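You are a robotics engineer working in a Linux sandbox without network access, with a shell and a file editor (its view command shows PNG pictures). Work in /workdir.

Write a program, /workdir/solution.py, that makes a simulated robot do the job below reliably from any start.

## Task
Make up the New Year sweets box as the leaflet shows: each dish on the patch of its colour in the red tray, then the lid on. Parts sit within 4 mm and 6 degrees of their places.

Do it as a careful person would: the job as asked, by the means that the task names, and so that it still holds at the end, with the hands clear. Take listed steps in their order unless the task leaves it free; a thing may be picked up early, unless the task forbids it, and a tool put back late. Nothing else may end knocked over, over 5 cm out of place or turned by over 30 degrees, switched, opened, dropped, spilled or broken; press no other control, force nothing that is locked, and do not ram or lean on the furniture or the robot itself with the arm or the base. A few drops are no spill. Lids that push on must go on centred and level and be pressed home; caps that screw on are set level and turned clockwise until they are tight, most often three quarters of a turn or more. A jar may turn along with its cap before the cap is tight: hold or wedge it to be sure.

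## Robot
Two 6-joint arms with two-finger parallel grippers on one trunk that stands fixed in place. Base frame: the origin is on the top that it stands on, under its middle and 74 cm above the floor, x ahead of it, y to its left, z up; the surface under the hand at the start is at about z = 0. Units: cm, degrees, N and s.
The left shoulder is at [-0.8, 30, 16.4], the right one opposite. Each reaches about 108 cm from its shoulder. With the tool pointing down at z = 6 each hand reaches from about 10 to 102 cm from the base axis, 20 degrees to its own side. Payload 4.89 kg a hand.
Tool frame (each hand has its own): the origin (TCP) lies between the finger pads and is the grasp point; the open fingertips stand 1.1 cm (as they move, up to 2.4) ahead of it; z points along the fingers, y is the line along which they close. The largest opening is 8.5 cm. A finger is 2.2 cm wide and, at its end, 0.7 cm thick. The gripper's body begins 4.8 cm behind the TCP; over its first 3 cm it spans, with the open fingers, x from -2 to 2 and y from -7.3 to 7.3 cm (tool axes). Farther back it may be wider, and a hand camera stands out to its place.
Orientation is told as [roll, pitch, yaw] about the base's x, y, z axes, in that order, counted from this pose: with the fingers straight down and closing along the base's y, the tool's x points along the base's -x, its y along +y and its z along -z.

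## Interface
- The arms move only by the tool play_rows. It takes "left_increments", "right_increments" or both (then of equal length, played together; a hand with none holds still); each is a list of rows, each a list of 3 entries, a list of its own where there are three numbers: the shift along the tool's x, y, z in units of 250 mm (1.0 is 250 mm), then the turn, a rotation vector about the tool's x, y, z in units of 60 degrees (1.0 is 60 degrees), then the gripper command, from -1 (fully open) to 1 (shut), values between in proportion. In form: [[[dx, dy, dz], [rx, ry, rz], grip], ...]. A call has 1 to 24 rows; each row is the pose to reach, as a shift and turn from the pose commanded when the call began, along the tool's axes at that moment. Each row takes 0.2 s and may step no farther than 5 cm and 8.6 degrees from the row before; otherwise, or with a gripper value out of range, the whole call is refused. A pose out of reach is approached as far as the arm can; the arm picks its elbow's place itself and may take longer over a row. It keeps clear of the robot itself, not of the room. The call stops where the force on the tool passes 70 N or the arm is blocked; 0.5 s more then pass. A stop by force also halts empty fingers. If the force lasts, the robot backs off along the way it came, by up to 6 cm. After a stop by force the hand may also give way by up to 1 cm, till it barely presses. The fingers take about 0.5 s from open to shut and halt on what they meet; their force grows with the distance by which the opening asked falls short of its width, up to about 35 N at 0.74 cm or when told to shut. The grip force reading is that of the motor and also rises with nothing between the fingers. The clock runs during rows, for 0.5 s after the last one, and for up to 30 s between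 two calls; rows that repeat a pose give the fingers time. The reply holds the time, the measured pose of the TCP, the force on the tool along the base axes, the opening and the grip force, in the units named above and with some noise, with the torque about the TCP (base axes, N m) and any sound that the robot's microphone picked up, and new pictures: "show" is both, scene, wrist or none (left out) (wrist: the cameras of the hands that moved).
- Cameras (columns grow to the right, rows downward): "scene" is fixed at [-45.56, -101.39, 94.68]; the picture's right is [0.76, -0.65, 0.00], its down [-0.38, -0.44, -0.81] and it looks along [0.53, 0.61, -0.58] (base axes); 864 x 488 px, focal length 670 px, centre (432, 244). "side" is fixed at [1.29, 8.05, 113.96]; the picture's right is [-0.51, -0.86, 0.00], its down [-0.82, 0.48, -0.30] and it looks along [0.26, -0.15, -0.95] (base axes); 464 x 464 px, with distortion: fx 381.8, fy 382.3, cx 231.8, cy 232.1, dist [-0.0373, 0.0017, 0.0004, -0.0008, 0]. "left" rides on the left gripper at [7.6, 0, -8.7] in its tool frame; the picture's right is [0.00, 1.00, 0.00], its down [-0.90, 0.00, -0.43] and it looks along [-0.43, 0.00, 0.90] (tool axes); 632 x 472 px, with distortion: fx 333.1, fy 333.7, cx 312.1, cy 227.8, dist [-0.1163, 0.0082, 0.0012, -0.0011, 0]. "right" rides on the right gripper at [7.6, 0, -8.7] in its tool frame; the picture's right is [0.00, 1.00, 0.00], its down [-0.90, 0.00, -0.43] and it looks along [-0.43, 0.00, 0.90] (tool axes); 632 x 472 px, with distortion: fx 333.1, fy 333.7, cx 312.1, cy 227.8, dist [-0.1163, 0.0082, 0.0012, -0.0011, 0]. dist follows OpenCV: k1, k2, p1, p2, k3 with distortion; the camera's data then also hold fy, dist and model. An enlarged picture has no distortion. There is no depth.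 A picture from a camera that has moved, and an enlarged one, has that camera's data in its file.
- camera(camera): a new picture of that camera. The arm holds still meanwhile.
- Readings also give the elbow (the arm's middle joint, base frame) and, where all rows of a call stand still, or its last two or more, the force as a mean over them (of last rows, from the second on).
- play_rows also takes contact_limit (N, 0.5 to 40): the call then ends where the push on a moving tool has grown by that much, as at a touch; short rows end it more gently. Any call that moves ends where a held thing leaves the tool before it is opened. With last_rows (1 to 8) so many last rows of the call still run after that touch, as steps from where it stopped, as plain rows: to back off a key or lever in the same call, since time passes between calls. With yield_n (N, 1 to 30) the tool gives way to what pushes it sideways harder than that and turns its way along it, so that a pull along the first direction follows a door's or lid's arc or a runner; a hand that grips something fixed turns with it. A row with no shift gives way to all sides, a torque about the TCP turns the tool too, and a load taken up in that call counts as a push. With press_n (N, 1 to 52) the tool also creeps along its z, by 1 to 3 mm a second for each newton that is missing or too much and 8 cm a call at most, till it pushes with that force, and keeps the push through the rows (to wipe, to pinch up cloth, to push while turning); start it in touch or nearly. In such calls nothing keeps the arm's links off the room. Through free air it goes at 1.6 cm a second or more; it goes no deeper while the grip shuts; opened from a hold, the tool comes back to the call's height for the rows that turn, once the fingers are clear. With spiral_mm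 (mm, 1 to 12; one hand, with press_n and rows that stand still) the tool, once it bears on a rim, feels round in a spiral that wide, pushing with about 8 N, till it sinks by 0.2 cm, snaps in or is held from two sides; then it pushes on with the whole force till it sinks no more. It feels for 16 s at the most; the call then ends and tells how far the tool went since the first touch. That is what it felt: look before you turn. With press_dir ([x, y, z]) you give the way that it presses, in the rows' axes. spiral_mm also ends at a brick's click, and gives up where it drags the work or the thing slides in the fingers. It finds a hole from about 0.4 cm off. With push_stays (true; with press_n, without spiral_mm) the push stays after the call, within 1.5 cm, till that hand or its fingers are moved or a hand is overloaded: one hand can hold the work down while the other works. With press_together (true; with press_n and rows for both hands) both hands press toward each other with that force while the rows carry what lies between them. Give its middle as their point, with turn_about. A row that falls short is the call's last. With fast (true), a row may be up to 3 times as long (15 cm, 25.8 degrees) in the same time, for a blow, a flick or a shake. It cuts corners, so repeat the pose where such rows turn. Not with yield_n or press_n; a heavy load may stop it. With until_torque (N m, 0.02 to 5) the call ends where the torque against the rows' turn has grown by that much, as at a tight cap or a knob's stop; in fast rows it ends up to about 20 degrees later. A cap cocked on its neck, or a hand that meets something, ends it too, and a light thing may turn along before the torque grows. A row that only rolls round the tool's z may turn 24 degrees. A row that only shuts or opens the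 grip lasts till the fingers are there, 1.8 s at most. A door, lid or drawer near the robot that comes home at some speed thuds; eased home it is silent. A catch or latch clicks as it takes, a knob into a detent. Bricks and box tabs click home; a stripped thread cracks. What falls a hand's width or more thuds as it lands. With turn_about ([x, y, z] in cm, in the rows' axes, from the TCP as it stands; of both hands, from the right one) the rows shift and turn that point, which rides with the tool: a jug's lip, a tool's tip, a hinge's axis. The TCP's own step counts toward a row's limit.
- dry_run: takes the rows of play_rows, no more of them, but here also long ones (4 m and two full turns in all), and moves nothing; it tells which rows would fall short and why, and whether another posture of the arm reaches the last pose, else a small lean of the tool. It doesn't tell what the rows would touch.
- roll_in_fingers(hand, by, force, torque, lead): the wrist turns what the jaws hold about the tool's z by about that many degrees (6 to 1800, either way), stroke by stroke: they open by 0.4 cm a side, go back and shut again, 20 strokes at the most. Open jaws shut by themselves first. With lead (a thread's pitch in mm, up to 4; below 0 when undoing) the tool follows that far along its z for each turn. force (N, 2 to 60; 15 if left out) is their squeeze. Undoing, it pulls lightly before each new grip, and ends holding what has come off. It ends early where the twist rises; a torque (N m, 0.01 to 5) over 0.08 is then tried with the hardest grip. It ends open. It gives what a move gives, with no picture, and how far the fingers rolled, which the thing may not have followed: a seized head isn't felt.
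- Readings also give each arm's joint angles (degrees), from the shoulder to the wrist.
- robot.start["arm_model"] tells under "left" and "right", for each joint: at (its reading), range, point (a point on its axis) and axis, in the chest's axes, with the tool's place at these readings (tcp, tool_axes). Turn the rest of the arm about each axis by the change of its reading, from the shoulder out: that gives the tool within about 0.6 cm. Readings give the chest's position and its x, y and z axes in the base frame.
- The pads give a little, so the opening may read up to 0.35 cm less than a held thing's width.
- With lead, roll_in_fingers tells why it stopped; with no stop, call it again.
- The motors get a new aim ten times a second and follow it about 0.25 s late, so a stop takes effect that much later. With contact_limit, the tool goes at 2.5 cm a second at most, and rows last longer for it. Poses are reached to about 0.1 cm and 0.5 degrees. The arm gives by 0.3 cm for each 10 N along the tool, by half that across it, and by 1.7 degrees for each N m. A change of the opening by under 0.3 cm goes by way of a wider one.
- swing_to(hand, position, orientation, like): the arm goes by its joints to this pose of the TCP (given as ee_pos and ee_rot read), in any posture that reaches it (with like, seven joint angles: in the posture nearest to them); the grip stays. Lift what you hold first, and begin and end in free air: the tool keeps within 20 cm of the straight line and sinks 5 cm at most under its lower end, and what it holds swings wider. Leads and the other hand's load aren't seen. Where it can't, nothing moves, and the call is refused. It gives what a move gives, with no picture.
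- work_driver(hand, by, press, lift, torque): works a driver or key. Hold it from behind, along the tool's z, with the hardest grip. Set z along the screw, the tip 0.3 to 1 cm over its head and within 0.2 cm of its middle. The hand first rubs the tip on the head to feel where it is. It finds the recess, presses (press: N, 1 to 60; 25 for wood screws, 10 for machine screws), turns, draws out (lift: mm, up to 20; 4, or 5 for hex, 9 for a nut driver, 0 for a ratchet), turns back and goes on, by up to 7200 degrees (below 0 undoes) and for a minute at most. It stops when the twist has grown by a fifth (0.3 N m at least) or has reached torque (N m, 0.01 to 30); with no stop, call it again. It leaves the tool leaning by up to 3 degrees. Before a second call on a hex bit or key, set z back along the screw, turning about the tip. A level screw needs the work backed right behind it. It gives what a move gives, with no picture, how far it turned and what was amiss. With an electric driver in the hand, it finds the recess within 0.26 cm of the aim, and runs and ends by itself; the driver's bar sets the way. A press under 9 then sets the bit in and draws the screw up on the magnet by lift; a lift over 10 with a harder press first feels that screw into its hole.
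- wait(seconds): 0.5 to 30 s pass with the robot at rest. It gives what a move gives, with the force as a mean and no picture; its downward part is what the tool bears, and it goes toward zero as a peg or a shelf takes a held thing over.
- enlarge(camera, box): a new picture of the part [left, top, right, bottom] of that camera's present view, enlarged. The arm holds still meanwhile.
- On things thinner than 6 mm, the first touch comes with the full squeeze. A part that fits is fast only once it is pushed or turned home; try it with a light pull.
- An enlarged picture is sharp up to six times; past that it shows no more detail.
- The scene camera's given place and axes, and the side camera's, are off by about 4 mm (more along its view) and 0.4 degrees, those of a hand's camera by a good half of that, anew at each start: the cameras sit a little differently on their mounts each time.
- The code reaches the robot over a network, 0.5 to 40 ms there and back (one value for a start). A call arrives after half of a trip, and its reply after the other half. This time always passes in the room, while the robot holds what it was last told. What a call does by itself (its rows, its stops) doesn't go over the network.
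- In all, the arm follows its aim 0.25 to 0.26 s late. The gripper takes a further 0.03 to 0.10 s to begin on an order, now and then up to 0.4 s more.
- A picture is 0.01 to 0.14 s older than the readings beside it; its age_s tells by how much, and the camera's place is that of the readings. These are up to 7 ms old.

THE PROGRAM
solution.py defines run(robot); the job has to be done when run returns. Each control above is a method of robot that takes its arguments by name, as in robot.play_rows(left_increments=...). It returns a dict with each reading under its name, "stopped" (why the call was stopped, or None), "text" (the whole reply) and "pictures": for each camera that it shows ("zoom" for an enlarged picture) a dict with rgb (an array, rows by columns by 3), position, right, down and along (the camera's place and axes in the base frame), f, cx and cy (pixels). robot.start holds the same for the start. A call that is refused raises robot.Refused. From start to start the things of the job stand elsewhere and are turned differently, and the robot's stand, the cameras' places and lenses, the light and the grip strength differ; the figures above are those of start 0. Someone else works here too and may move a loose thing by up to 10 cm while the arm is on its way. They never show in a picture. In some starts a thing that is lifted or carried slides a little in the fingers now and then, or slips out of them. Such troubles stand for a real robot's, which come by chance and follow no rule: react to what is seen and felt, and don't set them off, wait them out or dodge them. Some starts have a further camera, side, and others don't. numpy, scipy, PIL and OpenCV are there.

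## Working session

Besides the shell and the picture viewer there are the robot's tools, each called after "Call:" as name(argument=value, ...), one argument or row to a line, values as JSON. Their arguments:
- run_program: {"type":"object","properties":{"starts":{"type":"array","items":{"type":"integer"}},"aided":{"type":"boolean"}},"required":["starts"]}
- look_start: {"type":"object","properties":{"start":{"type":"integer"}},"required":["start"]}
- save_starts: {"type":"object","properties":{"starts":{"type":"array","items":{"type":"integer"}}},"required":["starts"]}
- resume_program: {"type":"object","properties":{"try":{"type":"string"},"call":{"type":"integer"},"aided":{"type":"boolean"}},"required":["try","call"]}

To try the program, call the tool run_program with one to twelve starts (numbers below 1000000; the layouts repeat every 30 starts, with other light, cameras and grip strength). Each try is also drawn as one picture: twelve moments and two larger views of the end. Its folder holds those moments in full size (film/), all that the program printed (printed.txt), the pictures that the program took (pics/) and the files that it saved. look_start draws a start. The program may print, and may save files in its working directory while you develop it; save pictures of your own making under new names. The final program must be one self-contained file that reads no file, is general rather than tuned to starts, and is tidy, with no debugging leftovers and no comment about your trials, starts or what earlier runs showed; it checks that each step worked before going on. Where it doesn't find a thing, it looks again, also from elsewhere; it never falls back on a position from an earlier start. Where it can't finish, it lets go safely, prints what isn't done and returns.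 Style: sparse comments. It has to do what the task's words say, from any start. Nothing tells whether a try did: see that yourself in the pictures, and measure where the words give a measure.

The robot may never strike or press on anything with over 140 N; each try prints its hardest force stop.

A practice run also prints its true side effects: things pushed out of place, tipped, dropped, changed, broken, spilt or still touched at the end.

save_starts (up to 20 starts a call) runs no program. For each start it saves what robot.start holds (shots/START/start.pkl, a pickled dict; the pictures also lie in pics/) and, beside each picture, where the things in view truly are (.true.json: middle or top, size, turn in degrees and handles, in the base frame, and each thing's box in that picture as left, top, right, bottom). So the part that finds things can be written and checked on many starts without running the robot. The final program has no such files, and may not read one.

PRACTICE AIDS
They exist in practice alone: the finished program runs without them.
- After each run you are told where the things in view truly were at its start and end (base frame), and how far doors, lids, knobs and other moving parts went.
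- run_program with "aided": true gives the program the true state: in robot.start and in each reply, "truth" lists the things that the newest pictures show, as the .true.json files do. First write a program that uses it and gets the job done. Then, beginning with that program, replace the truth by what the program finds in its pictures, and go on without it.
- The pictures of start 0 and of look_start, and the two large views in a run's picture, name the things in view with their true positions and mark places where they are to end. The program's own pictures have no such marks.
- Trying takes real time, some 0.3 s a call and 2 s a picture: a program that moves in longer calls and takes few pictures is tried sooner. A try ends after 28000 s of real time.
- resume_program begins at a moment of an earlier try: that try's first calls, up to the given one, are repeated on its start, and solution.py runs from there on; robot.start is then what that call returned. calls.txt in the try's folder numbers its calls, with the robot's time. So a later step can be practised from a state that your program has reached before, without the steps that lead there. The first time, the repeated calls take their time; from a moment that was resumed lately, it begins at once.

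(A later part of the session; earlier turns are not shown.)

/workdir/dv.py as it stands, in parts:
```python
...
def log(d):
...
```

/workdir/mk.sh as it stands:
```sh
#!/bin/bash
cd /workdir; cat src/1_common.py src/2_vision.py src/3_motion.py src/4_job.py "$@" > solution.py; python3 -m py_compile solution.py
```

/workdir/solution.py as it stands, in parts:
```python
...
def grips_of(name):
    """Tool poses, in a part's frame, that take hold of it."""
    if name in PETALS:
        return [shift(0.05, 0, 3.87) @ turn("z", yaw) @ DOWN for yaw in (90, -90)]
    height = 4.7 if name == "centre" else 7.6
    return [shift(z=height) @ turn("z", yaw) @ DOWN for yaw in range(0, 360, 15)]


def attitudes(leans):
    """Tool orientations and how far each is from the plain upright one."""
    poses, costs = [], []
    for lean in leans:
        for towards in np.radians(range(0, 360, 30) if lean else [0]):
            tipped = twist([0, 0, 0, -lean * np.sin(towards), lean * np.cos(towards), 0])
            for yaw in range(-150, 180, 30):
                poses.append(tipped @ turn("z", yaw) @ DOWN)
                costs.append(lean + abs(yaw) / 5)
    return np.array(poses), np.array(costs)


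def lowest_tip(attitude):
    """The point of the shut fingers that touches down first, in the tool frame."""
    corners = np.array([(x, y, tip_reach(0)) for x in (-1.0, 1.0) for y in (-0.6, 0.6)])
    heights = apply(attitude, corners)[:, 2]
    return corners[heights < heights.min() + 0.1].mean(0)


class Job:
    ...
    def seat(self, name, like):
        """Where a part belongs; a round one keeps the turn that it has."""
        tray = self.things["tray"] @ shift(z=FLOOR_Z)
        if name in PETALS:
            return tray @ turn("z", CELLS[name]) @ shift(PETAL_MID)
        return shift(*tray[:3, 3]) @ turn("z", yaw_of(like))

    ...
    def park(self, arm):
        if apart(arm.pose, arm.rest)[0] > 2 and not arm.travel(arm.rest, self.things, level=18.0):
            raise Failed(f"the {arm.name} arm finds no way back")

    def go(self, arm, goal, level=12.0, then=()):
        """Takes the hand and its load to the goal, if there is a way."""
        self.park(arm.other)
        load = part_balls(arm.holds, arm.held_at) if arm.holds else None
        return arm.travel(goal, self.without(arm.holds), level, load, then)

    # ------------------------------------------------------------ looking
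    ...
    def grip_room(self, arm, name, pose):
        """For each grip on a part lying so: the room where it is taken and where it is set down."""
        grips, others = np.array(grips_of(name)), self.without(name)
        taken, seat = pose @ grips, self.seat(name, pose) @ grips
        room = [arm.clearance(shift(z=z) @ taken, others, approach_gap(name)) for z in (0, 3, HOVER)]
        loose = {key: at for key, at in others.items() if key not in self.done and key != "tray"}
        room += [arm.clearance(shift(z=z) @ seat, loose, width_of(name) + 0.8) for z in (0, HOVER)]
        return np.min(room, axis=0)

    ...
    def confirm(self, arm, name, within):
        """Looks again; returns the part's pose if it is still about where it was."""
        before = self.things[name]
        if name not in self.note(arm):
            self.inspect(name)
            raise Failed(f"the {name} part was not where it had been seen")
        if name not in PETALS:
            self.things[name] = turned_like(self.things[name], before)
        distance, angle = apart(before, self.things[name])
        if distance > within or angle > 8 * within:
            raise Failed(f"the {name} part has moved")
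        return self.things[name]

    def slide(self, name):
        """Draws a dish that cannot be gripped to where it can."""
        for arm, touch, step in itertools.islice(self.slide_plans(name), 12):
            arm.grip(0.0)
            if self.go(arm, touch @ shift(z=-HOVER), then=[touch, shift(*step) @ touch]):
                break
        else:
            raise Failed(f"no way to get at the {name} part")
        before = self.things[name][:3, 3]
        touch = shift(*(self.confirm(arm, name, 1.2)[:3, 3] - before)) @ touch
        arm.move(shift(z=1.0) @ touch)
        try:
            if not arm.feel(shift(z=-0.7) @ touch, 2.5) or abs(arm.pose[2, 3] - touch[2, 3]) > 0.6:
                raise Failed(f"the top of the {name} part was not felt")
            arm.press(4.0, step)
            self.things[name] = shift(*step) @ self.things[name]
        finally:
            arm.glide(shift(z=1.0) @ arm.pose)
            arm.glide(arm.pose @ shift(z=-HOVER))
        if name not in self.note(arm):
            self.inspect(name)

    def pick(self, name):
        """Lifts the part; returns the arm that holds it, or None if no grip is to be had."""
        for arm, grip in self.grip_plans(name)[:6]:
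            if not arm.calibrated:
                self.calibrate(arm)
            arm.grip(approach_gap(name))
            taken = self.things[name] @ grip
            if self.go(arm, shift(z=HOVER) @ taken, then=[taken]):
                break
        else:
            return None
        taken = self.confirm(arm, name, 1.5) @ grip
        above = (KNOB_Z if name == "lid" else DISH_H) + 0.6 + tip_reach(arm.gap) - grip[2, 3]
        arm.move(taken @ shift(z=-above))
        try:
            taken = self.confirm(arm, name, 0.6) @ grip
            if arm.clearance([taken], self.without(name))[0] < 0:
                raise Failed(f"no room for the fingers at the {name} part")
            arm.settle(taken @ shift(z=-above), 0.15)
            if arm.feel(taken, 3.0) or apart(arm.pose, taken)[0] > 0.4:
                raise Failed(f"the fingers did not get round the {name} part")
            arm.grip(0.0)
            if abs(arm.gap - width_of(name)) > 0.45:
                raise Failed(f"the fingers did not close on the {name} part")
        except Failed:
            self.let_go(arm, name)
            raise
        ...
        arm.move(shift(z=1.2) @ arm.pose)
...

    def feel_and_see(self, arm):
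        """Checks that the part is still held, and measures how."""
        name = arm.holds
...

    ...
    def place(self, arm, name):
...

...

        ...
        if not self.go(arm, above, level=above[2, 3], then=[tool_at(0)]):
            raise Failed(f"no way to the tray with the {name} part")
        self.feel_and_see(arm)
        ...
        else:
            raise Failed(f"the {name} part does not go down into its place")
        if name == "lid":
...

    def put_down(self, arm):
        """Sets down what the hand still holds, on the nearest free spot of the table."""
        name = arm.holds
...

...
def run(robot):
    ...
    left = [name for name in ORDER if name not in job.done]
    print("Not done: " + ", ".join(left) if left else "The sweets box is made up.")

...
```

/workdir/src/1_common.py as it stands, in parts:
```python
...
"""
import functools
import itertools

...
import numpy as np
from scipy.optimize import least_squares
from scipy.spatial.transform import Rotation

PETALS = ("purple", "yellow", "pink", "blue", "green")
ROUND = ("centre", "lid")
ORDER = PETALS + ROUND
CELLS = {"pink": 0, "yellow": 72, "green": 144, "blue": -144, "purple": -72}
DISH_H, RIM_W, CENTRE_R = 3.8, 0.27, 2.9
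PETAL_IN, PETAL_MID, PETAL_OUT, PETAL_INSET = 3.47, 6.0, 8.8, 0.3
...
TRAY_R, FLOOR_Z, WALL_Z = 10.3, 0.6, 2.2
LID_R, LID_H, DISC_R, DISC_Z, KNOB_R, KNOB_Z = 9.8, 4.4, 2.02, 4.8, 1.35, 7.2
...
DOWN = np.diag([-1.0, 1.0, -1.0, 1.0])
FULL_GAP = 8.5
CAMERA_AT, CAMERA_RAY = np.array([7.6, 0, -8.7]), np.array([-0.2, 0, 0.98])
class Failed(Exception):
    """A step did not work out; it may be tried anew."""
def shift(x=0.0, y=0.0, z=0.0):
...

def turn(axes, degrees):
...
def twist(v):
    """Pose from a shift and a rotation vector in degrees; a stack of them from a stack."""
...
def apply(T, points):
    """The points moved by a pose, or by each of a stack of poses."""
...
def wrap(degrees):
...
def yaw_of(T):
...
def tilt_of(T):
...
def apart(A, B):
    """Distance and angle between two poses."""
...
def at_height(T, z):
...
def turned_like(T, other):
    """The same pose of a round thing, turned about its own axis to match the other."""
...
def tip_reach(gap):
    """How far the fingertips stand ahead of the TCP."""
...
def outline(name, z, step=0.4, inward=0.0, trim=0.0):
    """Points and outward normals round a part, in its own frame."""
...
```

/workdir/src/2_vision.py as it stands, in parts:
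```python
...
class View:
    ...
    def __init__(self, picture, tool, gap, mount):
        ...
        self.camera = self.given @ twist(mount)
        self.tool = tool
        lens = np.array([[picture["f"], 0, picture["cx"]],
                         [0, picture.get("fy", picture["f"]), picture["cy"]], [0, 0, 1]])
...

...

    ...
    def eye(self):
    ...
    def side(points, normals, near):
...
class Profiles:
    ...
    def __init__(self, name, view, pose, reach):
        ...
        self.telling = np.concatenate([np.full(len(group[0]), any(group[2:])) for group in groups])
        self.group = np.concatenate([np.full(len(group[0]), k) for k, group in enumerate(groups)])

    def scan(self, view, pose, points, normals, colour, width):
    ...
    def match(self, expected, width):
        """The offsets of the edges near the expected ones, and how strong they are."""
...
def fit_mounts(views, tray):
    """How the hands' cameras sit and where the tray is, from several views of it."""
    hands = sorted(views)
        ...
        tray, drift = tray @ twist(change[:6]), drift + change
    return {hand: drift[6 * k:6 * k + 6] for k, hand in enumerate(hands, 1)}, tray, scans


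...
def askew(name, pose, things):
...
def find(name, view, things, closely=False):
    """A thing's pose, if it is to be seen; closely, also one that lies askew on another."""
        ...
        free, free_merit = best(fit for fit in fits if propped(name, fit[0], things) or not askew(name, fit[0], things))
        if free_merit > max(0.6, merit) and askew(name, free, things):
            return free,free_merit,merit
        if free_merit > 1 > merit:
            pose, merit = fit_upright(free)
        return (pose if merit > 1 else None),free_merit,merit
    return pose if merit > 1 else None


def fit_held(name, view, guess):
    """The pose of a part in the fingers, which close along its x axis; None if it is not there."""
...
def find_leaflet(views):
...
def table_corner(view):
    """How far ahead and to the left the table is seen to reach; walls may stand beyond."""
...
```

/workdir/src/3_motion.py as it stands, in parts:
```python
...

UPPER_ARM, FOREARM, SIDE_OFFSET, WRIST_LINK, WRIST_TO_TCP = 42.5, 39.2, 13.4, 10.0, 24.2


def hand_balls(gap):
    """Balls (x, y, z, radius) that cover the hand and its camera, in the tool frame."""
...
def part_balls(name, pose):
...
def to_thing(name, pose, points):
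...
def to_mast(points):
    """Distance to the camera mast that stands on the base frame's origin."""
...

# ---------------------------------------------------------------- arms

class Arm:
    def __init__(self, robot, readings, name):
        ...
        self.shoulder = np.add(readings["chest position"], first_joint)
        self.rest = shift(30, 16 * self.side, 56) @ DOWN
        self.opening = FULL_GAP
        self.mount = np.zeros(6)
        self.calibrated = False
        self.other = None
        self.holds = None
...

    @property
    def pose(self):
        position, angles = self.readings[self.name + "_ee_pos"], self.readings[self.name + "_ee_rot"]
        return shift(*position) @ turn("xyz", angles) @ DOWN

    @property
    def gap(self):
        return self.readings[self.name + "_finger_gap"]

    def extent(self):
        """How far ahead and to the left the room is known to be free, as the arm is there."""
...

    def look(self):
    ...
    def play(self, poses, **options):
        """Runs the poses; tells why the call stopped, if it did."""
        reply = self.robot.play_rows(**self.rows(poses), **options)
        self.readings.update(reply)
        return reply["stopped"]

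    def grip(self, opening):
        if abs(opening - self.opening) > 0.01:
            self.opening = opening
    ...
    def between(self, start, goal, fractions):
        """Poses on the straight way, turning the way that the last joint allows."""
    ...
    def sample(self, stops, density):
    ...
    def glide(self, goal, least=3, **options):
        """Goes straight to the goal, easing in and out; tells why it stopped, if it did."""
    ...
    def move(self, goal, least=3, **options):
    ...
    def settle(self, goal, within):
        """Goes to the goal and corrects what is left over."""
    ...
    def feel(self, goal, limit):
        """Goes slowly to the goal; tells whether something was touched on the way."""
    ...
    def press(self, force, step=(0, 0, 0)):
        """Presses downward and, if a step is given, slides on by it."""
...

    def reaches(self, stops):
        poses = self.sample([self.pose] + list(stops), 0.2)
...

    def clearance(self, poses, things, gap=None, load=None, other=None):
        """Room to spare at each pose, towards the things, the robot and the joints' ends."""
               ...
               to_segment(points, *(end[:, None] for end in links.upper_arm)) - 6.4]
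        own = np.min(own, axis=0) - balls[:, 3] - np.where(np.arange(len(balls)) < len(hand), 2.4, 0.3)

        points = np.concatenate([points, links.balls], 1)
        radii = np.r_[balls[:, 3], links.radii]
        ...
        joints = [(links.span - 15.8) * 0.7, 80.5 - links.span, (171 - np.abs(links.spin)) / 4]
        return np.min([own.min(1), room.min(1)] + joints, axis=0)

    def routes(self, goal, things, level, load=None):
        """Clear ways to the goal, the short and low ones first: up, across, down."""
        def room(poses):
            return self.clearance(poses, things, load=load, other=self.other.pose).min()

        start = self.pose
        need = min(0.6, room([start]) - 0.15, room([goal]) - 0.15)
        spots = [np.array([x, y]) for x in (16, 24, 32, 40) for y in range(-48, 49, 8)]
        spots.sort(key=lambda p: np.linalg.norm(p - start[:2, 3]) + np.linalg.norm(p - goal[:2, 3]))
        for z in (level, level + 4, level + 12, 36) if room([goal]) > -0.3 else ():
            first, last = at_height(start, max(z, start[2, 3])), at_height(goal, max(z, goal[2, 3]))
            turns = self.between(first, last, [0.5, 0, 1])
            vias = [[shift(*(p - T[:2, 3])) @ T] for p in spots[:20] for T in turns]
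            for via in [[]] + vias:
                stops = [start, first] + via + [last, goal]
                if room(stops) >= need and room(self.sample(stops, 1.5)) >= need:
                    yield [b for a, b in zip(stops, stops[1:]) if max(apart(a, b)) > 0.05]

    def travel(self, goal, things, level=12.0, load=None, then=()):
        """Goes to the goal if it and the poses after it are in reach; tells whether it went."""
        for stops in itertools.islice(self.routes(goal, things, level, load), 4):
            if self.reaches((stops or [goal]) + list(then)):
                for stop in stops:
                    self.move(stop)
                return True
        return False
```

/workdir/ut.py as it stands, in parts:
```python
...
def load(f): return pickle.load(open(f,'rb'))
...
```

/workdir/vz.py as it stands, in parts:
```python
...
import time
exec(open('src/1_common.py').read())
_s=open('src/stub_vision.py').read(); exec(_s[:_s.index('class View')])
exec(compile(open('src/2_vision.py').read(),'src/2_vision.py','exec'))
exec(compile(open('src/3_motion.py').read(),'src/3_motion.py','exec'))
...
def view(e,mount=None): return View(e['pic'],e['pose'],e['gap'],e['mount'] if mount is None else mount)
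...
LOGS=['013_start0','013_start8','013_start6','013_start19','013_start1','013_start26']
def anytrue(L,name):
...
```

View /tmp/m.png

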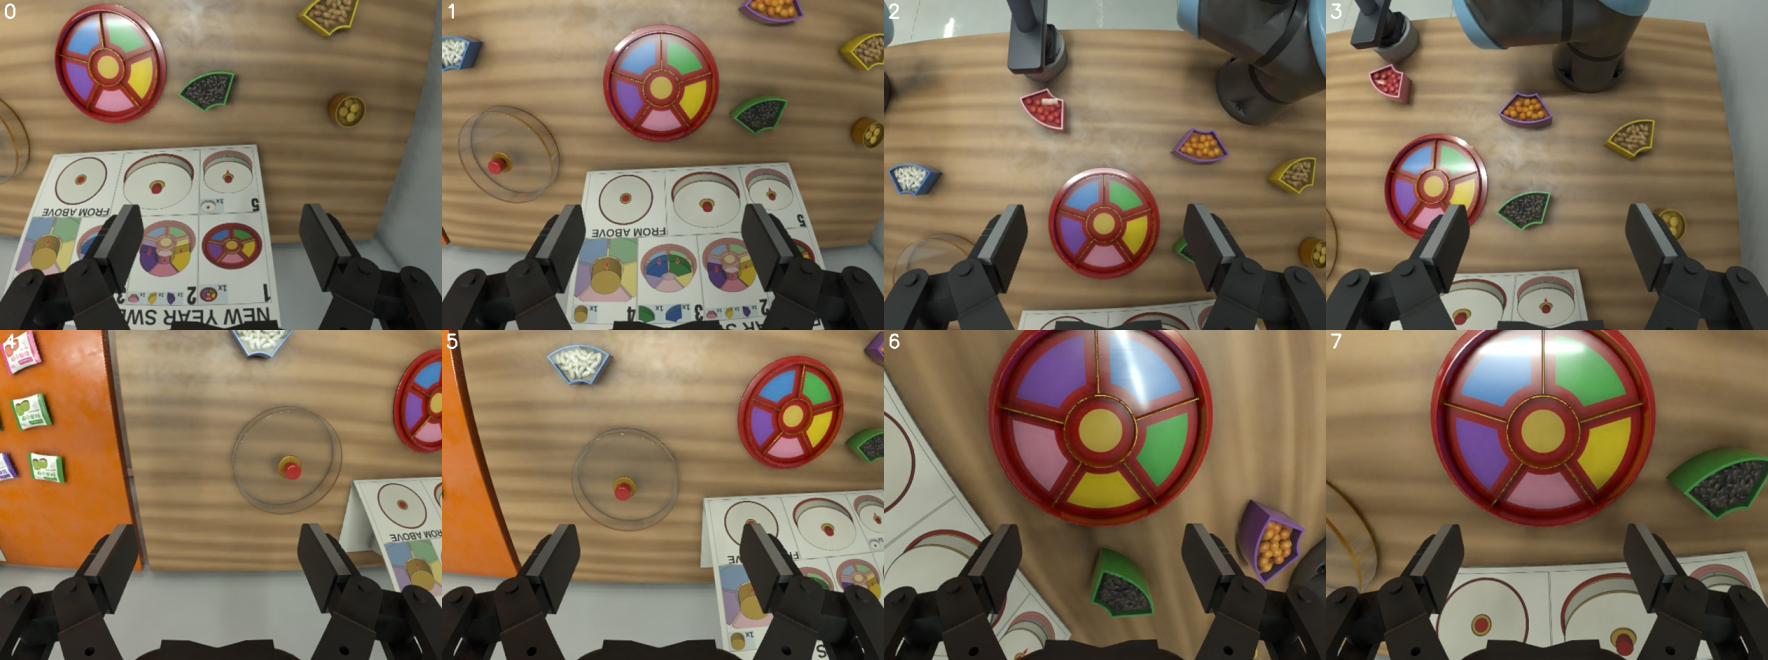

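```bash
cd /workdir && cp -r src src_old && python3 - <<'E'
import re
p='src/1_common.py'; s=open(p).read()
s=s.replace("from scipy.optimize import least_squares\n","")
s=s.replace("import functools\n","import collections\nimport functools\n")
open(p,'w').write(s)

p='src/2_vision.py'; s=open(p).read()
s=s.replace("        self.group = np.concatenate([np.full(len(group[0]), k) for k, group in enumerate(groups)])\n","")
s=s.replace("        self.tool = tool\n","")
s=s.replace('''    """How the hands' cameras sit and where the tray is, from several views of it."""''','''    """How the hands' cameras sit and where the tray is, from several views of it, and how well all fits."""''')
s=s.replace('''    return {hand: drift[6 * k:6 * k + 6] for k, hand in enumerate(hands, 1)}, tray, scans
''','''    strength = np.concatenate([scan.match(J @ change, scan.pixel + 0.03)[1][scan.clear]
                               for scan, J in zip(scans, jacobians)])
    return {hand: drift[6 * k:6 * k + 6] for k, hand in enumerate(hands, 1)}, tray, strength.mean()
''')
s=s.replace('''        if free_merit > max(0.6, merit) and askew(name, free, things):
            return free,free_merit,merit
''','''        if free_merit > max(0.6, 1.15 * merit) and askew(name, free, things):
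            return free
''')
s=s.replace("        return (pose if merit > 1 else None),free_merit,merit\n","")
open(p,'w').write(s)
E
cat > t15.py <<'E'
from vz import *
for d in LOGS:
    L=log(d); V={}
    for e in L:
        if 'calibrate' in e['stack'] and not e['done']: V.setdefault(e['arm'],[]).append(view(e))
    T=anytrue(L,'tray')
    for off in (np.eye(4),shift(0.5,-0.4)@turn('z',2),shift(2.5,0),turn('z',20)):
        M,tr,q=fit_mounts(V,T@off); print(d,{k:len(v) for k,v in V.items()},'%.2f'%q,(tr-T)[:3,3],'%.2f'%wrap(yaw_of(tr)-yaw_of(T)))
E
export OMP_NUM_THREADS=1 OPENBLAS_NUM_THREADS=1; python3 t15.py; python3 -c "
import pickle;s=pickle.load(open('shots/0/start.pkl','rb'));print(s.keys());print(s['text'][:1500])"; python3 -c "
from dv import *
L=log('013_start0');print(L[20]['truth'][:2])"
```

```text
013_start0 {'right': 4} 0.60 [-0.    0.06 -0.  ] -0.15
013_start0 {'right': 4} 0.60 [-0.    0.06 -0.  ] -0.17
013_start0 {'right': 4} 0.04 [ 2.41  0.21 -0.  ] 1.25
013_start0 {'right': 4} 0.24 [-0.01  0.06 -0.  ] 20.30
013_start8 {'left': 3} 0.51 [-0.02  0.01 -0.  ] -0.08
013_start8 {'left': 3} 0.51 [-0.02  0.01 -0.  ] -0.07
013_start8 {'left': 3} 0.03 [ 2.63  0.05 -0.  ] 0.00
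013_start8 {'left': 3} 0.20 [-0.02  0.01 -0.  ] 20.93
013_start6 {'right': 3} 0.60 [-0.01 -0.05  0.  ] 0.19
013_start6 {'right': 3} 0.60 [-0.01 -0.05  0.  ] 0.19
013_start6 {'right': 3} 0.04 [ 2.76 -0.01 -0.  ] 0.34
013_start6 {'right': 3} 0.25 [-0.01 -0.05  0.  ] 18.84
013_start19 {'left': 4} 0.56 [ 0.04 -0.   -0.  ] -0.11
013_start19 {'left': 4} 0.56 [ 0.03 -0.   -0.  ] -0.11
013_start19 {'left': 4} 0.03 [ 2.51  0.04 -0.  ] 1.13
013_start19 {'left': 4} 0.22 [ 0.03 -0.   -0.  ] 20.96
013_start1 {'left': 4} 0.68 [ 0.02 -0.01 -0.  ] 0.03
013_start1 {'left': 4} 0.68 [ 0.02 -0.01 -0.  ] 0.02
013_start1 {'left': 4} 0.05 [ 2.31  0.01 -0.  ] 0.05
013_start1 {'left': 4} 0.27 [ 0.02 -0.01 -0.  ] 20.01
013_start26 {'right': 4} 0.60 [ 0.01 -0.04  0.  ] -0.08
013_start26 {'right': 4} 0.60 [ 0.01 -0.04  0.  ] -0.08
013_start26 {'right': 4} 0.04 [ 2.46 -0.05 -0.  ] 0.33
013_start26 {'right': 4} 0.24 [ 0.01 -0.04  0.  ] 21.21
dict_keys(['stopped', 'text', 'time_s', 'left_ee_pos', 'left_ee_rot', 'left_contact_force', 'left_moment', 'left_finger_gap', 'left_grip_force', 'left_joint angles', 'left_elbow', 'right_ee_pos', 'right_ee_rot', 'right_contact_force', 'right_moment', 'right_finger_gap', 'right_grip_force', 'right_joint angles', 'right_elbow', 'chest position', 'chest axes', 'pictures', 'arm_model'])
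time_s: 0.0
left_ee_pos: [47.36, 3.07, 29.73]
left_ee_rot: [0.0, 0.0, 0.1]
left_contact_force: [0.6, 0.6, -0.5]
left_moment: [-0.04, -0.01, 0.01]
left_finger_gap: 8.51
left_grip_force: 0.0
left_joint angles: [29.6, 8.5, 0.0, 88.2, 96.6, 90.0, 29.6]
left_elbow: [10.86, 38.23, 58.2]
right_ee_pos: [54.3, -54.46, 26.73]
right_ee_rot: [0.0, -0.1, 0.0]
right_contact_force: [0.0, -0.7, 0.5]
right_moment: [0.03, -0.01, 0.01]
right_finger_gap: 8.51
right_grip_force: 0.0
right_joint angles: [-30.1, -0.5, 0.0, 102.3, 101.8, 90.0, -30.1]
right_elbow: [6.1, -41.13, 59.21]
chest position: [0.01, -0.0, 16.39]
chest axes: [[1.0, 0.0004, 0.0], [-0.0004, 1.0, 0.0], [0.0, 0.0, 1.0]]
[{'name': 'pink petal dish', 'centre': [13.9, -16.7, 1.9], 'size': [5.9, 9.9, 3.8], 'yaw': -17.0, 'tilt': 0, 'foot_top_z': [0.0, 3.8]}, {'name': 'yellow petal dish', 'centre': [25.2, 33.3, 1.9], 'size': [5.9, 9.9, 3.8], 'yaw': -100.0, 'tilt': 0, 'foot_top_z': [0.0, 3.8]}]
```

```bash
cd /workdir && python3 - <<'E'
p='src/3_motion.py'; s=open(p).read()
a=s.index("    def routes(self"); 
s=s[:a]+'''    def routes(self, goal, things, level, load=None):
        """Clear ways to the goal that keep at the level or above, and a load off other things."""
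        def room(poses):
            return self.clearance(poses, things, load=load, other=self.other.pose)

        ends = np.array([self.pose, goal])
        if room(ends)[1] < -0.3:
            return
        places = np.vstack([ends[:, :2, 3], WAYPOINTS])
        turns = self.between(*ends, [0, 1, 0.5])
        heights = level + np.array([0, 4, 12, 24])
        grid = np.array([(p, t, z) for p in range(len(places)) for t in range(3) for z in range(4)
                         if z != 1 or p < 2])
        place, turned, height = np.vstack([(0, 0, 0), (1, 1, 0), grid]).T
        nodes = turns[turned]
        nodes[2:, :3, 3] = np.c_[places[place], heights[height]][2:]
        spare = room(nodes)
        keep = (spare > 0.15) | (np.arange(len(nodes)) < 2)
        nodes, spare, place, turned = nodes[keep], spare[keep], place[keep], turned[keep]

        points, angles = nodes[:, :3, 3], np.array([0, 0.3, 0.15])[turned] * apart(*ends)[1]
        costs = cdist(*[np.c_[points, angles]] * 2) + 8 + 3 * np.maximum(0, 1.5 - spare)
        if load is not None:
            offsets = apply(turns, [self.held_at[:3, 3]])[:, 0, :2] - turns[:, :2, 3]
            costs += 2 * (points[:, 2] - level).clip(0)
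            costs += exposure(places + offsets.mean(0), things, RADII[self.holds])[np.ix_(place, place)]
        for k in (0, 1):
            if points[k, 2] < level - 0.3:
                aside = (place != k) | (turned != k)
                costs[k, aside] = costs[aside, k] = np.inf

        for _ in range(150):
            way = cheapest(costs)
            if not way:
                return
            legs = list(zip(way, way[1:]))
            for a, b in legs:
                poses = self.sample(nodes[[a, b]], 1.5)
                far = cdist(poses[:, :3, 3], points[:2]).min(1) > 7
                need = min(0.6, spare[a] - 0.15, spare[b] - 0.15)
                if (room(poses) < np.where(far, max(need, 0.0), need)).any():
                    costs[a, b] = np.inf
            if np.isfinite(costs[way[:-1], way[1:]]).all():
                yield [nodes[b] for a, b in legs if max(apart(nodes[a], nodes[b])) > 0.05]
                costs[max(legs, key=lambda leg: costs[leg])] = np.inf

    def travel(self, goal, things, level=12.0, then=()):
        """Goes to the goal if it and the poses after it are in reach; tells whether it went."""
        load = part_balls(self.holds, self.held_at) if self.holds else None
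        for stops in itertools.islice(self.routes(goal, things, level, load), 3):
            if self.reaches((stops or [goal]) + list(then)):
                for stop in stops:
                    self.move(stop)
                return True
        return False
'''
s=s.replace('''# ---------------------------------------------------------------- arms
''','''def exposure(places, things, radius):
    """For the way between each two places: a cost for how long a load hangs over other things."""
    ways = places[:, None, None] + (places - places[:, None])[:, :, None] * np.linspace(0, 1, 24)[:, None]
    over = sum((np.linalg.norm(ways - pose[:2, 3], axis=-1) < RADII[name] + radius) * (2 if name == "tray" else 5)
               for name, pose in things.items() if name in RADII)
    return np.mean(over, axis=-1) * cdist(places, places)


def cheapest(costs):
    """The nodes on the cheapest way from node 0 to node 1, if there is one."""
    remaining = np.where(np.arange(len(costs)) == 1, 0, np.inf)
    for _ in range(6):
        remaining = np.minimum(remaining, (costs + remaining).min(1))
    way = [0] if np.isfinite(remaining[0]) else []
    while way and way[-1] != 1:
        way.append((costs[way[-1]] + remaining).argmin())
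    return way


# ---------------------------------------------------------------- arms
''')
s=s.replace('''UPPER_ARM, FOREARM, SIDE_OFFSET, WRIST_LINK, WRIST_TO_TCP = 42.5, 39.2, 13.4, 10.0, 24.2
''','''UPPER_ARM, FOREARM, SIDE_OFFSET, WRIST_LINK, WRIST_TO_TCP = 42.5, 39.2, 13.4, 10.0, 24.2
RADII = dict.fromkeys(PETALS, 4.3) | {"centre": CENTRE_R, "lid": LID_R, "tray": TRAY_R - 1}
WAYPOINTS = np.array([(x, y) for x in range(14, 47, 8) for y in range(-48, 49, 8)])
''')
s=s.replace("        self.calibrated = False\n","")
s=s.replace("shift(30, 16 * self.side, 56) @ DOWN","shift(36, 27 * self.side, 58) @ DOWN")
s=s.replace('''        self.readings.update(reply)
        return reply["stopped"]
''','''        self.readings.update(reply)
        if self.holds and self.gap < 1.5:
            raise Failed(f"the {self.holds} part has slipped from the fingers")
        return reply["stopped"]
''')
s=s.replace('''        own = np.min(own, axis=0) - balls[:, 3] - np.where(np.arange(len(balls)) < len(hand), 2.4, 0.3)
''','''        own = np.min(own, axis=0) - balls[:, 3] - np.where(np.arange(len(balls)) < len(hand), 2.4, 0.3)
        table = points[:, :len(hand), 2] - hand[:, 3]
''')
s=s.replace("return np.min([own.min(1), room.min(1)] + joints, axis=0)","return np.min([own.min(1), table.min(1), room.min(1)] + joints, axis=0)")
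open(p,'w').write(s)
p='src/1_common.py'; s=open(p).read()
s=s.replace("from scipy.spatial.transform","from scipy.spatial.distance import cdist\nfrom scipy.spatial.transform")
open(p,'w').write(s)
E
cat > src/4_job.py <<'E'


# ---------------------------------------------------------------- the job

HOVER, ROOM, CARRY, GATE = 7.5, 0.35, 5.7, 7.5
TRIES = 14
# Places to look from, for the left hand: x, y, z, pitch, yaw.
STATIONS = ([(38, 31, 34, 0, 0), (34, 12, 34, 0, 0), (26, 12, 32, 30, 0), (36, 33, 32, 35, 0)],
            [(44, 40, 34, 0, 20), (50, 26, 36, 0, 0), (20, 12, 32, 30, 40), (32, 24, 32, 30, -40)])


def width_of(name):
    return 5.6 if name in PETALS else 2 * (CENTRE_R if name == "centre" else KNOB_R)


def approach_gap(name):
    return width_of(name) + (2.4 if name == "lid" else 1.6)


def grips_of(name):
    """Tool poses, in a part's frame, that take hold of it."""
    if name in PETALS:
        return np.array([shift(0.05, 0, 3.87) @ turn("z", yaw) @ DOWN for yaw in (90, -90)])
    height = 4.7 if name == "centre" else 7.6
    return np.array([shift(z=height) @ turn("z", yaw) @ DOWN for yaw in range(0, 360, 15)])


def attitudes(leans):
    """Tool orientations and how far each is from the plain upright one."""
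    poses, costs = [], []
    for lean in leans:
        for towards in np.radians(range(0, 360, 30) if lean else [0]):
            tipped = twist([0, 0, 0, -lean * np.sin(towards), lean * np.cos(towards), 0])
            for yaw in range(-150, 180, 30):
                poses.append(tipped @ turn("z", yaw) @ DOWN)
                costs.append(lean + abs(yaw) / 5)
    return np.array(poses), np.array(costs)


def lowest_tip(attitude):
    """The point of the shut fingers that touches down first, in the tool frame."""
    corners = np.array([(x, y, tip_reach(0)) for x in (-1.0, 1.0) for y in (-0.6, 0.6)])
    heights = apply(attitude, corners)[:, 2]
    return corners[heights < heights.min() + 0.1].mean(0)


class Job:
    def __init__(self, robot):
        readings = dict(robot.start)
        self.arms = [Arm(robot, readings, name) for name in ("left", "right")]
        self.arms[0].other, self.arms[1].other = self.arms[1], self.arms[0]
        self.things = {"corner": shift(*np.max([arm.extent() for arm in self.arms], axis=0))}
        self.seen_from = {}
        self.done = set()

    def without(self, name):
        return {key: pose for key, pose in self.things.items() if key != name}

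    def seat(self, name, like):
        """Where a part belongs; a round one keeps the turn that it has."""
        tray = self.things["tray"] @ shift(z=FLOOR_Z)
        if name in PETALS:
            return tray @ turn("z", CELLS[name]) @ shift(PETAL_MID)
        return shift(*tray[:3, 3]) @ turn("z", yaw_of(like))

    def seated(self, name):
        pose = self.things[name]
        distance, angle = apart(pose, self.seat(name, pose))
        return distance < 0.36 and angle < 4.5 and not askew(name, pose, self.things)

    # ------------------------------------------------------------ getting about

    def park(self, arm):
        if apart(arm.pose, arm.rest)[0] > 2 and not arm.travel(arm.rest, self.things):
            raise Failed(f"the {arm.name} arm finds no way back")

    def go(self, arm, goal, level=12.0, then=()):
        """Takes the hand and its load to the goal, if there is a way."""
        self.park(arm.other)
        return arm.travel(goal, self.without(arm.holds), level, then)

    def arms_for(self, name):
        """Both arms, the handier one for a thing first."""
        y = self.things[name][1, 3] if name in self.things else 0
        return sorted(self.arms, key=lambda arm: -arm.side * y - 8 * (apart(arm.pose, arm.rest)[0] > 2))

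    # ------------------------------------------------------------ looking

    def note(self, view, target=None, names=ORDER):
        """Brings the parts that a view shows up to date; tells whether it shows the target."""
        found = False
        for name in names:
            pose = find(name, view, self.things, closely=name == target)
            if pose is None:
                continue
            known, distance = self.things.get(name), np.linalg.norm(pose[:3, 3] - view.eye)
            if known is not None and name in ROUND:
                pose = turned_like(pose, known)
            closer = name not in self.done and distance < self.seen_from.get(name, np.inf) + 3
            if name == target or known is None or closer or apart(known, pose)[0] > 1.5:
                self.things[name], self.seen_from[name] = pose, distance
            found |= name == target
        return found

    def tour(self, arms):
        """Views from a round of places high over the table."""
        for stations, arm in itertools.product(STATIONS, arms):
            for x, y, z, pitch, yaw in stations:
                goal = shift(x, y * arm.side, z) @ turn("yz", (pitch, yaw * arm.side)) @ DOWN
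                if self.go(arm, goal, level=32.0):
                    yield arm.look()

    def survey(self):
        """Finds the tray, the parts, the leaflet and the table's far corner."""
        views = []
        for view in self.tour(self.arms):
            views.append(view)
            self.note(view, names=("tray",) + ORDER)
            self.things["corner"] = shift(*np.maximum(self.things["corner"][:2, 3], table_corner(view)))
            if len(views) >= 7:
                leaflet, score = find_leaflet(views)
                if score > 0.8:
                    self.things["leaflet"] = leaflet
                if self.things.keys() >= {"tray", "leaflet", *ORDER}:
                    return
        for name in ("tray", "leaflet"):
            if name not in self.things:
                raise Failed(f"the {name} was not found")

    def calibrate(self):
        """Finds how the hands' cameras sit, and just where the tray is, from several sides."""
        views = {arm.name: [] for arm in self.arms}
        for sights in (((36, 0), (22, -70), (22, 0), (22, 70)), ((30, 40), (24, 110), (30, -40), (24, -110))):
            for arm in self.arms_for("tray"):
                for distance, yaw in sights:
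                    aim = CAMERA_AT + distance * CAMERA_RAY
                    goal = shift(*self.things["tray"][:3, 3]) @ turn("z", yaw * arm.side) @ DOWN @ shift(*-aim)
                    if self.go(arm, goal):
                        views[arm.name].append(arm.look())
                        self.note(views[arm.name][-1], names=("tray",) + ORDER)
            if min(map(len, views.values())) >= 3:
                mounts, tray, merit = fit_mounts(views, self.things["tray"])
                if merit > 0.35:
                    self.things["tray"] = tray
                    for arm in self.arms:
                        arm.mount = mounts[arm.name]
                    return
        raise Failed("the tray could not be measured")

    def viewpoints(self, arm, name, distance):
        """Tool poses with a clear sight of the thing, the plainest first, each from another side."""
        poses, costs = attitudes((0, 15, 30, 45))
        ray = CAMERA_AT + np.outer(np.linspace(0.2, 1, 9) * distance, CAMERA_RAY)
        poses = shift(*self.things[name][:3, 3] + [0, 0, 2.0]) @ poses @ shift(*-ray[-1])
        sight = np.c_[ray, np.linspace(1, 4.5, 9)][:-2]
        room = arm.clearance(poses, self.without(name), load=sight)
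        chosen = []
        for i in np.argsort(costs):
            if room[i] > 0.8 and all(apart(poses[i], pose)[1] > 55 for pose in chosen):
                chosen.append(poses[i])
        return chosen

    def inspect(self, name):
        """Has a close look at a part, from several sides if need be; searches the table if it has gone."""
        for search_first in (name not in self.things, True):
            if search_first and not any(self.note(view, name) for view in self.tour(self.arms_for(name))):
                break
            for arm in self.arms_for(name):
                near, far = (self.viewpoints(arm, name, distance) for distance in (24, 36))
                for goal in near[:1] + far[:1] + near[1:3]:
                    if self.go(arm, goal) and self.note(arm.look(), name):
                        if self.seen_from[name] > 32:
                            self.closer_look(arm, name)
                        return
        raise Failed(f"the {name} part was not found")

    def closer_look(self, arm, name):
        if any(self.go(arm, goal) for goal in self.viewpoints(arm, name, 24)[:2]):
            self.note(arm.look(), name)

    def confirm(self, arm, name, within):
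        """Looks again; returns the part's pose if it is still about where it was."""
        before = self.things[name]
        if not self.note(arm.look(), name):
            self.inspect(name)
            raise Failed(f"the {name} part was not where it had been seen")
        distance, angle = apart(before, self.things[name])
        if distance > within or angle > 8 * within:
            raise Failed(f"the {name} part lies otherwise than it had been seen")
        return self.things[name]

    def review(self):
        """Looks the dishes in the tray over; one that is out of place counts as not done."""
        arm = self.arms_for("tray")[0]
        view = arm.look() if any(self.go(arm, goal) for goal in self.viewpoints(arm, "tray", 30)) else None
        for name in sorted(self.done):
            if view is None or not self.note(view, name, [name]) or not self.seated(name):
                self.inspect(name)
                if not self.seated(name):
                    self.done.remove(name)

    # ------------------------------------------------------------ planning

    def grip_room(self, arm, name, pose):
        """For each grip on a part lying so: the room where it is taken and where it is set down."""
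        others = self.without(name)
        taken, seat = pose @ grips_of(name), self.seat(name, pose) @ grips_of(name)
        room = [arm.clearance(taken @ shift(z=-z), others, approach_gap(name)) for z in (0, 3, HOVER)]
        loose = {key: at for key, at in others.items() if key not in self.done and key != "tray"}
        room += [arm.clearance(shift(z=z) @ seat, loose, width_of(name) + 0.8) for z in (0, HOVER)]
        return np.min(room, axis=0)

    def grip_plans(self, name):
        """The hands and grips that have room, the best first."""
        plans, pose = [], self.things[name]
        for rank, arm in enumerate(self.arms_for(name)):
            for grip, room in zip(grips_of(name), self.grip_room(arm, name, pose)):
                turned = sum(abs(yaw_of(T @ grip @ DOWN)) for T in (pose, self.seat(name, pose)))
                if room > ROOM:
                    plans.append((turned / 180 + rank - min(room, 2.0), arm, grip))
        return [plan[1:] for plan in sorted(plans, key=lambda plan: plan[0])]

    def slide_goals(self, name):
        """Shifts after which the part lies level or can be gripped, the best first."""
        pose, others = self.things[name], self.without(name)
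        if tilt_of(pose) > 3:
            downhill = pose[:3, 2] * [1, 1, 0] / np.hypot(*pose[:2, 2])
            return [downhill * (0.8 if apart(pose, self.seat(name, pose))[0] < 1.8 else 3.5)]
        edge = part_balls(name, pose)[:, :3]

        def free(step):
            points = edge + step
            room = [to_thing(key, at, points) for key, at in others.items()] + [to_mast(points)]
            room += [np.linalg.norm((points - arm.shoulder)[:, :2], axis=1) - 7.8 for arm in self.arms]
            return np.min(room) - 0.3

        goals, need = [], min(1.0, free(0) - 0.1)
        for heading in np.radians(range(0, 360, 15)):
            direction = np.array([np.cos(heading), np.sin(heading), 0])
            for length in range(2, 26, 2):
                x, y, _ = pose[:3, 3] + length * direction
                room = free(length * direction)
                if room < need or x < min(8, pose[0, 3]) or x > 56 or abs(y) > max(46, abs(pose[1, 3])):
                    break
                arm = self.arms[int(y < 0)]
                room = min(room, self.grip_room(arm, name, shift(*length * direction) @ pose).max())
                if room > ROOM + 0.5 and length > 3:
                    goals.append((length / 4 - min(room, 2.5), length * direction))
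                    if room > 2.5:
                        break
        return [step for _, step in sorted(goals, key=lambda goal: goal[0])]

    def slide_plans(self, name):
        """Ways to draw a part along by its top: the hand, its pose at the touch, the shift."""
        others = self.without(name)
        top = self.things[name] @ shift(0.3 * (name in PETALS), 0, KNOB_Z if name == "lid" else DISH_H)
        poses, costs = attitudes((0, 15, 25, 35, 45, 55))
        poses = np.array([shift(*top[:3, 3]) @ T @ shift(*-lowest_tip(T)) for T in poses])
        steps = self.slide_goals(name)[:8]
        for arm in self.arms_for(name):
            ends = [arm.clearance(T, others, 0.0) for T in (poses, poses @ shift(z=-HOVER))]
            for step in steps:
                along = [arm.clearance(shift(*step * t) @ poses, others, 0.0) for t in (0.3, 0.6, 1)]
                room = np.min(ends + along, axis=0)
                for i in np.argsort(costs / 20 - np.minimum(room, 1.5) * 2)[:2]:
                    if room[i] > 0:
                        yield arm, poses[i], step

    # ------------------------------------------------------------ handling

    def slide(self, name):
        """Draws a part that cannot be gripped to where it can, or off what it leans on."""
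        for arm, touch, step in itertools.islice(self.slide_plans(name), 12):
            arm.grip(0.0)
            if self.go(arm, touch @ shift(z=-HOVER), then=[touch, shift(*step) @ touch]):
                break
        else:
            self.inspect(name)
            raise Failed(f"no way to get at the {name} part")
        before = self.things[name][:3, 3]
        touch = shift(*self.confirm(arm, name, 1.2)[:3, 3] - before) @ touch
        slack = 0.6 + tilt_of(self.things[name]) / 40
        arm.move(shift(z=slack + 0.4) @ touch)
        try:
            if not arm.feel(shift(z=-slack - 0.1) @ touch, 2.5) or abs(arm.pose[2, 3] - touch[2, 3]) > slack:
                raise Failed(f"the top of the {name} part was not felt")
            arm.press(4.0, step)
            self.things[name] = shift(*step) @ self.things[name]
        finally:
            arm.glide(shift(z=1.0) @ arm.pose)
            arm.glide(arm.pose @ shift(z=-HOVER))
        if not self.note(arm.look(), name):
            self.inspect(name)

    def pick(self, name):
        """Lifts the part; returns the arm that holds it, or None if no grip is to be had."""
        for arm, grip in self.grip_plans(name)[:6]:
            arm.grip(approach_gap(name))
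            taken = self.things[name] @ grip
            if self.go(arm, taken @ shift(z=-HOVER), then=[taken]):
                break
        else:
            return None
        above = shift(z=grip[2, 3] - (KNOB_Z if name == "lid" else DISH_H) - tip_reach(arm.gap) - 0.6)
        arm.move(self.confirm(arm, name, 1.5) @ grip @ above)
        try:
            taken = self.confirm(arm, name, 0.6) @ grip
            if arm.clearance([taken], self.without(name))[0] < 0:
                raise Failed(f"no room for the fingers at the {name} part")
            arm.settle(taken @ above, 0.15)
            if arm.feel(taken, 3.0) or apart(arm.pose, taken)[0] > 0.4:
                raise Failed(f"the fingers did not get round the {name} part")
            arm.grip(0.0)
            if abs(arm.gap - width_of(name)) > 0.45:
                raise Failed(f"the fingers did not close on the {name} part")
        except Failed:
            self.let_go(arm, name)
            raise
        self.things[name] = self.things[name] @ grip @ np.linalg.inv(np.linalg.inv(self.held(name, grip)))  if False else self.things[name]
        arm.holds, arm.held_at = name, np.linalg.inv(grip if name in PETALS else turn("z", 90 - yaw_of(grip @ DOWN)) @ grip)
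        return arm

    def measure_hold(self, arm):
        """Checks that the part is still held, and measures how."""
        name = arm.holds
        if abs(arm.gap - width_of(name)) > 0.6:
            raise Failed(f"the {name} part has slipped in the fingers")
        pose = fit_held(name, arm.look(), arm.load)
        if pose is not None:
            arm.held_at = np.linalg.inv(arm.pose) @ pose

    def let_go(self, arm, name):
        arm.holds = None
        if arm.gap > 1.5:
            arm.grip(min(FULL_GAP, max(arm.gap, width_of(name)) + 0.8))
        arm.glide(arm.pose @ shift(z=-HOVER))

    def carry(self, arm, name, seat):
        """Brings the part over its place; a petal comes in low, from outside, where that side is free."""
        over = at_height(seat, CARRY)
        ways = [[over]]
        if name in PETALS and np.linalg.norm((arm.load - seat)[:2, 3]) > GATE / 2:
            low = at_height(seat, WALL_Z + 1.2)
            ways.insert(0, [over @ shift(GATE), low @ shift(GATE), low])
        for way in ways:
            first, *rest = (arm.tool_for(pose) for pose in way)
            if rest and arm.clearance(arm.sample([first] + rest[:-1] + [arm.tool_for(way[-1] @ shift(3))], 3),
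                                      self.without(name), load=part_balls(name, arm.held_at)).min() < 0.5:
                continue
            if self.go(arm, first, level=first[2, 3], then=rest + [arm.tool_for(seat)]):
                for pose in way[1:]:
                    self.measure_hold(arm)
                    arm.move(arm.tool_for(pose))
                return
        raise Failed(f"no way to the tray with the {name} part")

    def place(self, arm, name):
        arm.move(shift(z=1.2) @ arm.pose)
        self.measure_hold(arm)
        seat = self.seat(name, arm.load)
        self.carry(arm, name, seat)
        self.insert(arm, name, seat)
        if name == "lid":
            arm.press(10.0)
        self.things[name] = seat
        self.let_go(arm, name)
        if not self.note(arm.look(), name):
            self.inspect(name)

    def insert(self, arm, name, seat):
        """Lowers the part into its place, feeling round for the way in if it meets a rim."""
        def tool_at(z):
            return arm.tool_for(at_height(seat, z))

        def bottom():
            """The fingers that hold the centre dish have to stay above the petals."""
            tips = (arm.pose - arm.load)[2, 3] - tip_reach(arm.gap)
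            return FLOOR_Z + max(0.0, DISH_H + 0.08 - tips) * (name == "centre")

        for _ in range(3):
            self.measure_hold(arm)
            if arm.load[2, 3] > FLOOR_Z + DISH_H:
                arm.settle(tool_at(arm.load[2, 3]), 0.1)
            if arm.load[2, 3] > WALL_Z + 1.5 and not arm.feel(tool_at(WALL_Z + 0.9), 3.0):
                self.measure_hold(arm)
            arm.settle(tool_at(min(arm.load[2, 3], WALL_Z + 0.5)), 0.06)
            arm.feel(tool_at(bottom() - 0.4 * (name != "centre")), 3.0)
            for _ in range(3):
                self.measure_hold(arm)
                if arm.load[2, 3] < bottom() + 0.25:
                    return
                if arm.load[2, 3] > WALL_Z + 0.3 or name == "centre" or not arm.spiral():
                    break
            arm.move(shift(z=max(1.0, WALL_Z + 0.6 - arm.load[2, 3])) @ arm.pose)
        raise Failed(f"the {name} part does not go down into its place")

    def put_down(self, arm):
        """Sets down what the hand still holds, on the nearest free spot of the table."""
        name = arm.holds
        level = shift(*arm.load[:2, 3]) @ turn("z", yaw_of(arm.load))
        steps = sorted(itertools.product(range(-24, 25, 3), repeat=2), key=np.linalg.norm)
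        spots = [shift(*step) @ level for step in steps]
        spots = [arm.tool_for(T) for T in spots if 16 < T[0, 3] < 50 and abs(T[1, 3]) < 40]
        room = arm.clearance(spots, self.without(name), load=part_balls(name, arm.held_at))
        free = [spot for spot, space in zip(spots, room) if space > 1.0]
        any(self.go(arm, shift(z=1.5) @ spot, level=spot[2, 3] + CARRY) for spot in free[:6])
        arm.feel(shift(z=-0.5 - arm.load[2, 3]) @ arm.pose, 3.0)

    def recover(self, arm):
        """Leaves the hand empty and the part at rest, and finds where that is."""
        name = arm.holds
        try:
            if arm.gap > 1.5:
                self.put_down(arm)
        except Failed as trouble:
            print(trouble)
            if arm.gap > 1.5:
                arm.feel(shift(z=-0.5 - arm.load[2, 3]) @ arm.pose, 3.0)
        finally:
            pose, others = arm.load, self.without(name)
            foot = apply(pose, outline(name, 0.0, 1.0, 0.5)[0])
            falls = [z for z in np.arange(0, pose[2, 3], 0.2)
                     if min(to_thing(key, at, foot - [0, 0, z]).min() for key, at in others.items()) < 0]
            self.things[name] = shift(z=-min(falls, default=pose[2, 3])) @ pose
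            self.let_go(arm, name)
        self.inspect(name)

    def advance(self, name):
        """Does the next thing that the part needs."""
        if name not in self.things:
            self.inspect(name)
        if not self.seated(name):
            arm = self.pick(name)
            if arm:
                self.place(arm, name)
            else:
                self.slide(name)
        if self.seated(name):
            self.done.add(name)
            if name == "centre":
                self.review()

    def work(self):
        for arm in self.arms:
            arm.move(at_height(arm.pose, max(35.0, arm.pose[2, 3])))
        self.survey()
        self.calibrate()
        tries = collections.Counter()
        while self.left() and tries[self.left()[0]] < TRIES:
            name = self.left()[0]
            tries[name] += 1
            try:
                for arm in self.arms:
                    if arm.holds:
                        self.recover(arm)
                self.advance(name)
            except Failed as trouble:
                print(trouble)

    def left(self):
        return [name for name in ORDER if name not in self.done]

    def finish(self):
        for arm in self.arms:
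            if arm.holds:
                self.recover(arm)
        for arm in self.arms:
            self.park(arm)


def run(robot):
    job = Job(robot)
    for step in (job.work, job.finish):
        try:
            step()
        except (Failed, robot.Refused) as trouble:
            print(trouble)
    print("Not done: " + ", ".join(job.left()) if job.left() else "The sweets box is made up.")
E
python3 - <<'E'
p='/workdir/src/4_job.py'; s=open(p).read()
a=s.index("        self.things[name] = self.things[name] @ grip @ np.linalg.inv(np"); b=s.index("        return arm\n",a)
s=s[:a]+'''        arm.holds, arm.held_at = name, np.linalg.inv(grip if name in PETALS else grips_of(name)[0])
'''+s[b:]
s=s.replace("for yaw in range(0, 360, 15)])\n\n\ndef attitudes","for yaw in range(90, 450, 15)])\n\n\ndef attitudes")
open(p,'w').write(s)
p='/workdir/src/3_motion.py'; s=open(p).read()
s=s.replace('''    def extent(self):''','''    @property
    def load(self):
        """The pose of what the hand holds."""
        return self.pose @ self.held_at

    def tool_for(self, load):
        return load @ np.linalg.inv(self.held_at)

    def extent(self):''')
s=s.replace('''    def reaches(self''','''    def spiral(self):
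        """Presses lightly and feels round for a way down; tells whether the hand sank."""
        start = self.pose
        self.play([start] * 4, press_n=6, spiral_mm=4)
        return self.pose[2, 3] < start[2, 3] - 0.2

    def reaches(self''')
open(p,'w').write(s)
E
./mk.sh && echo ok
```

```text
ok
```

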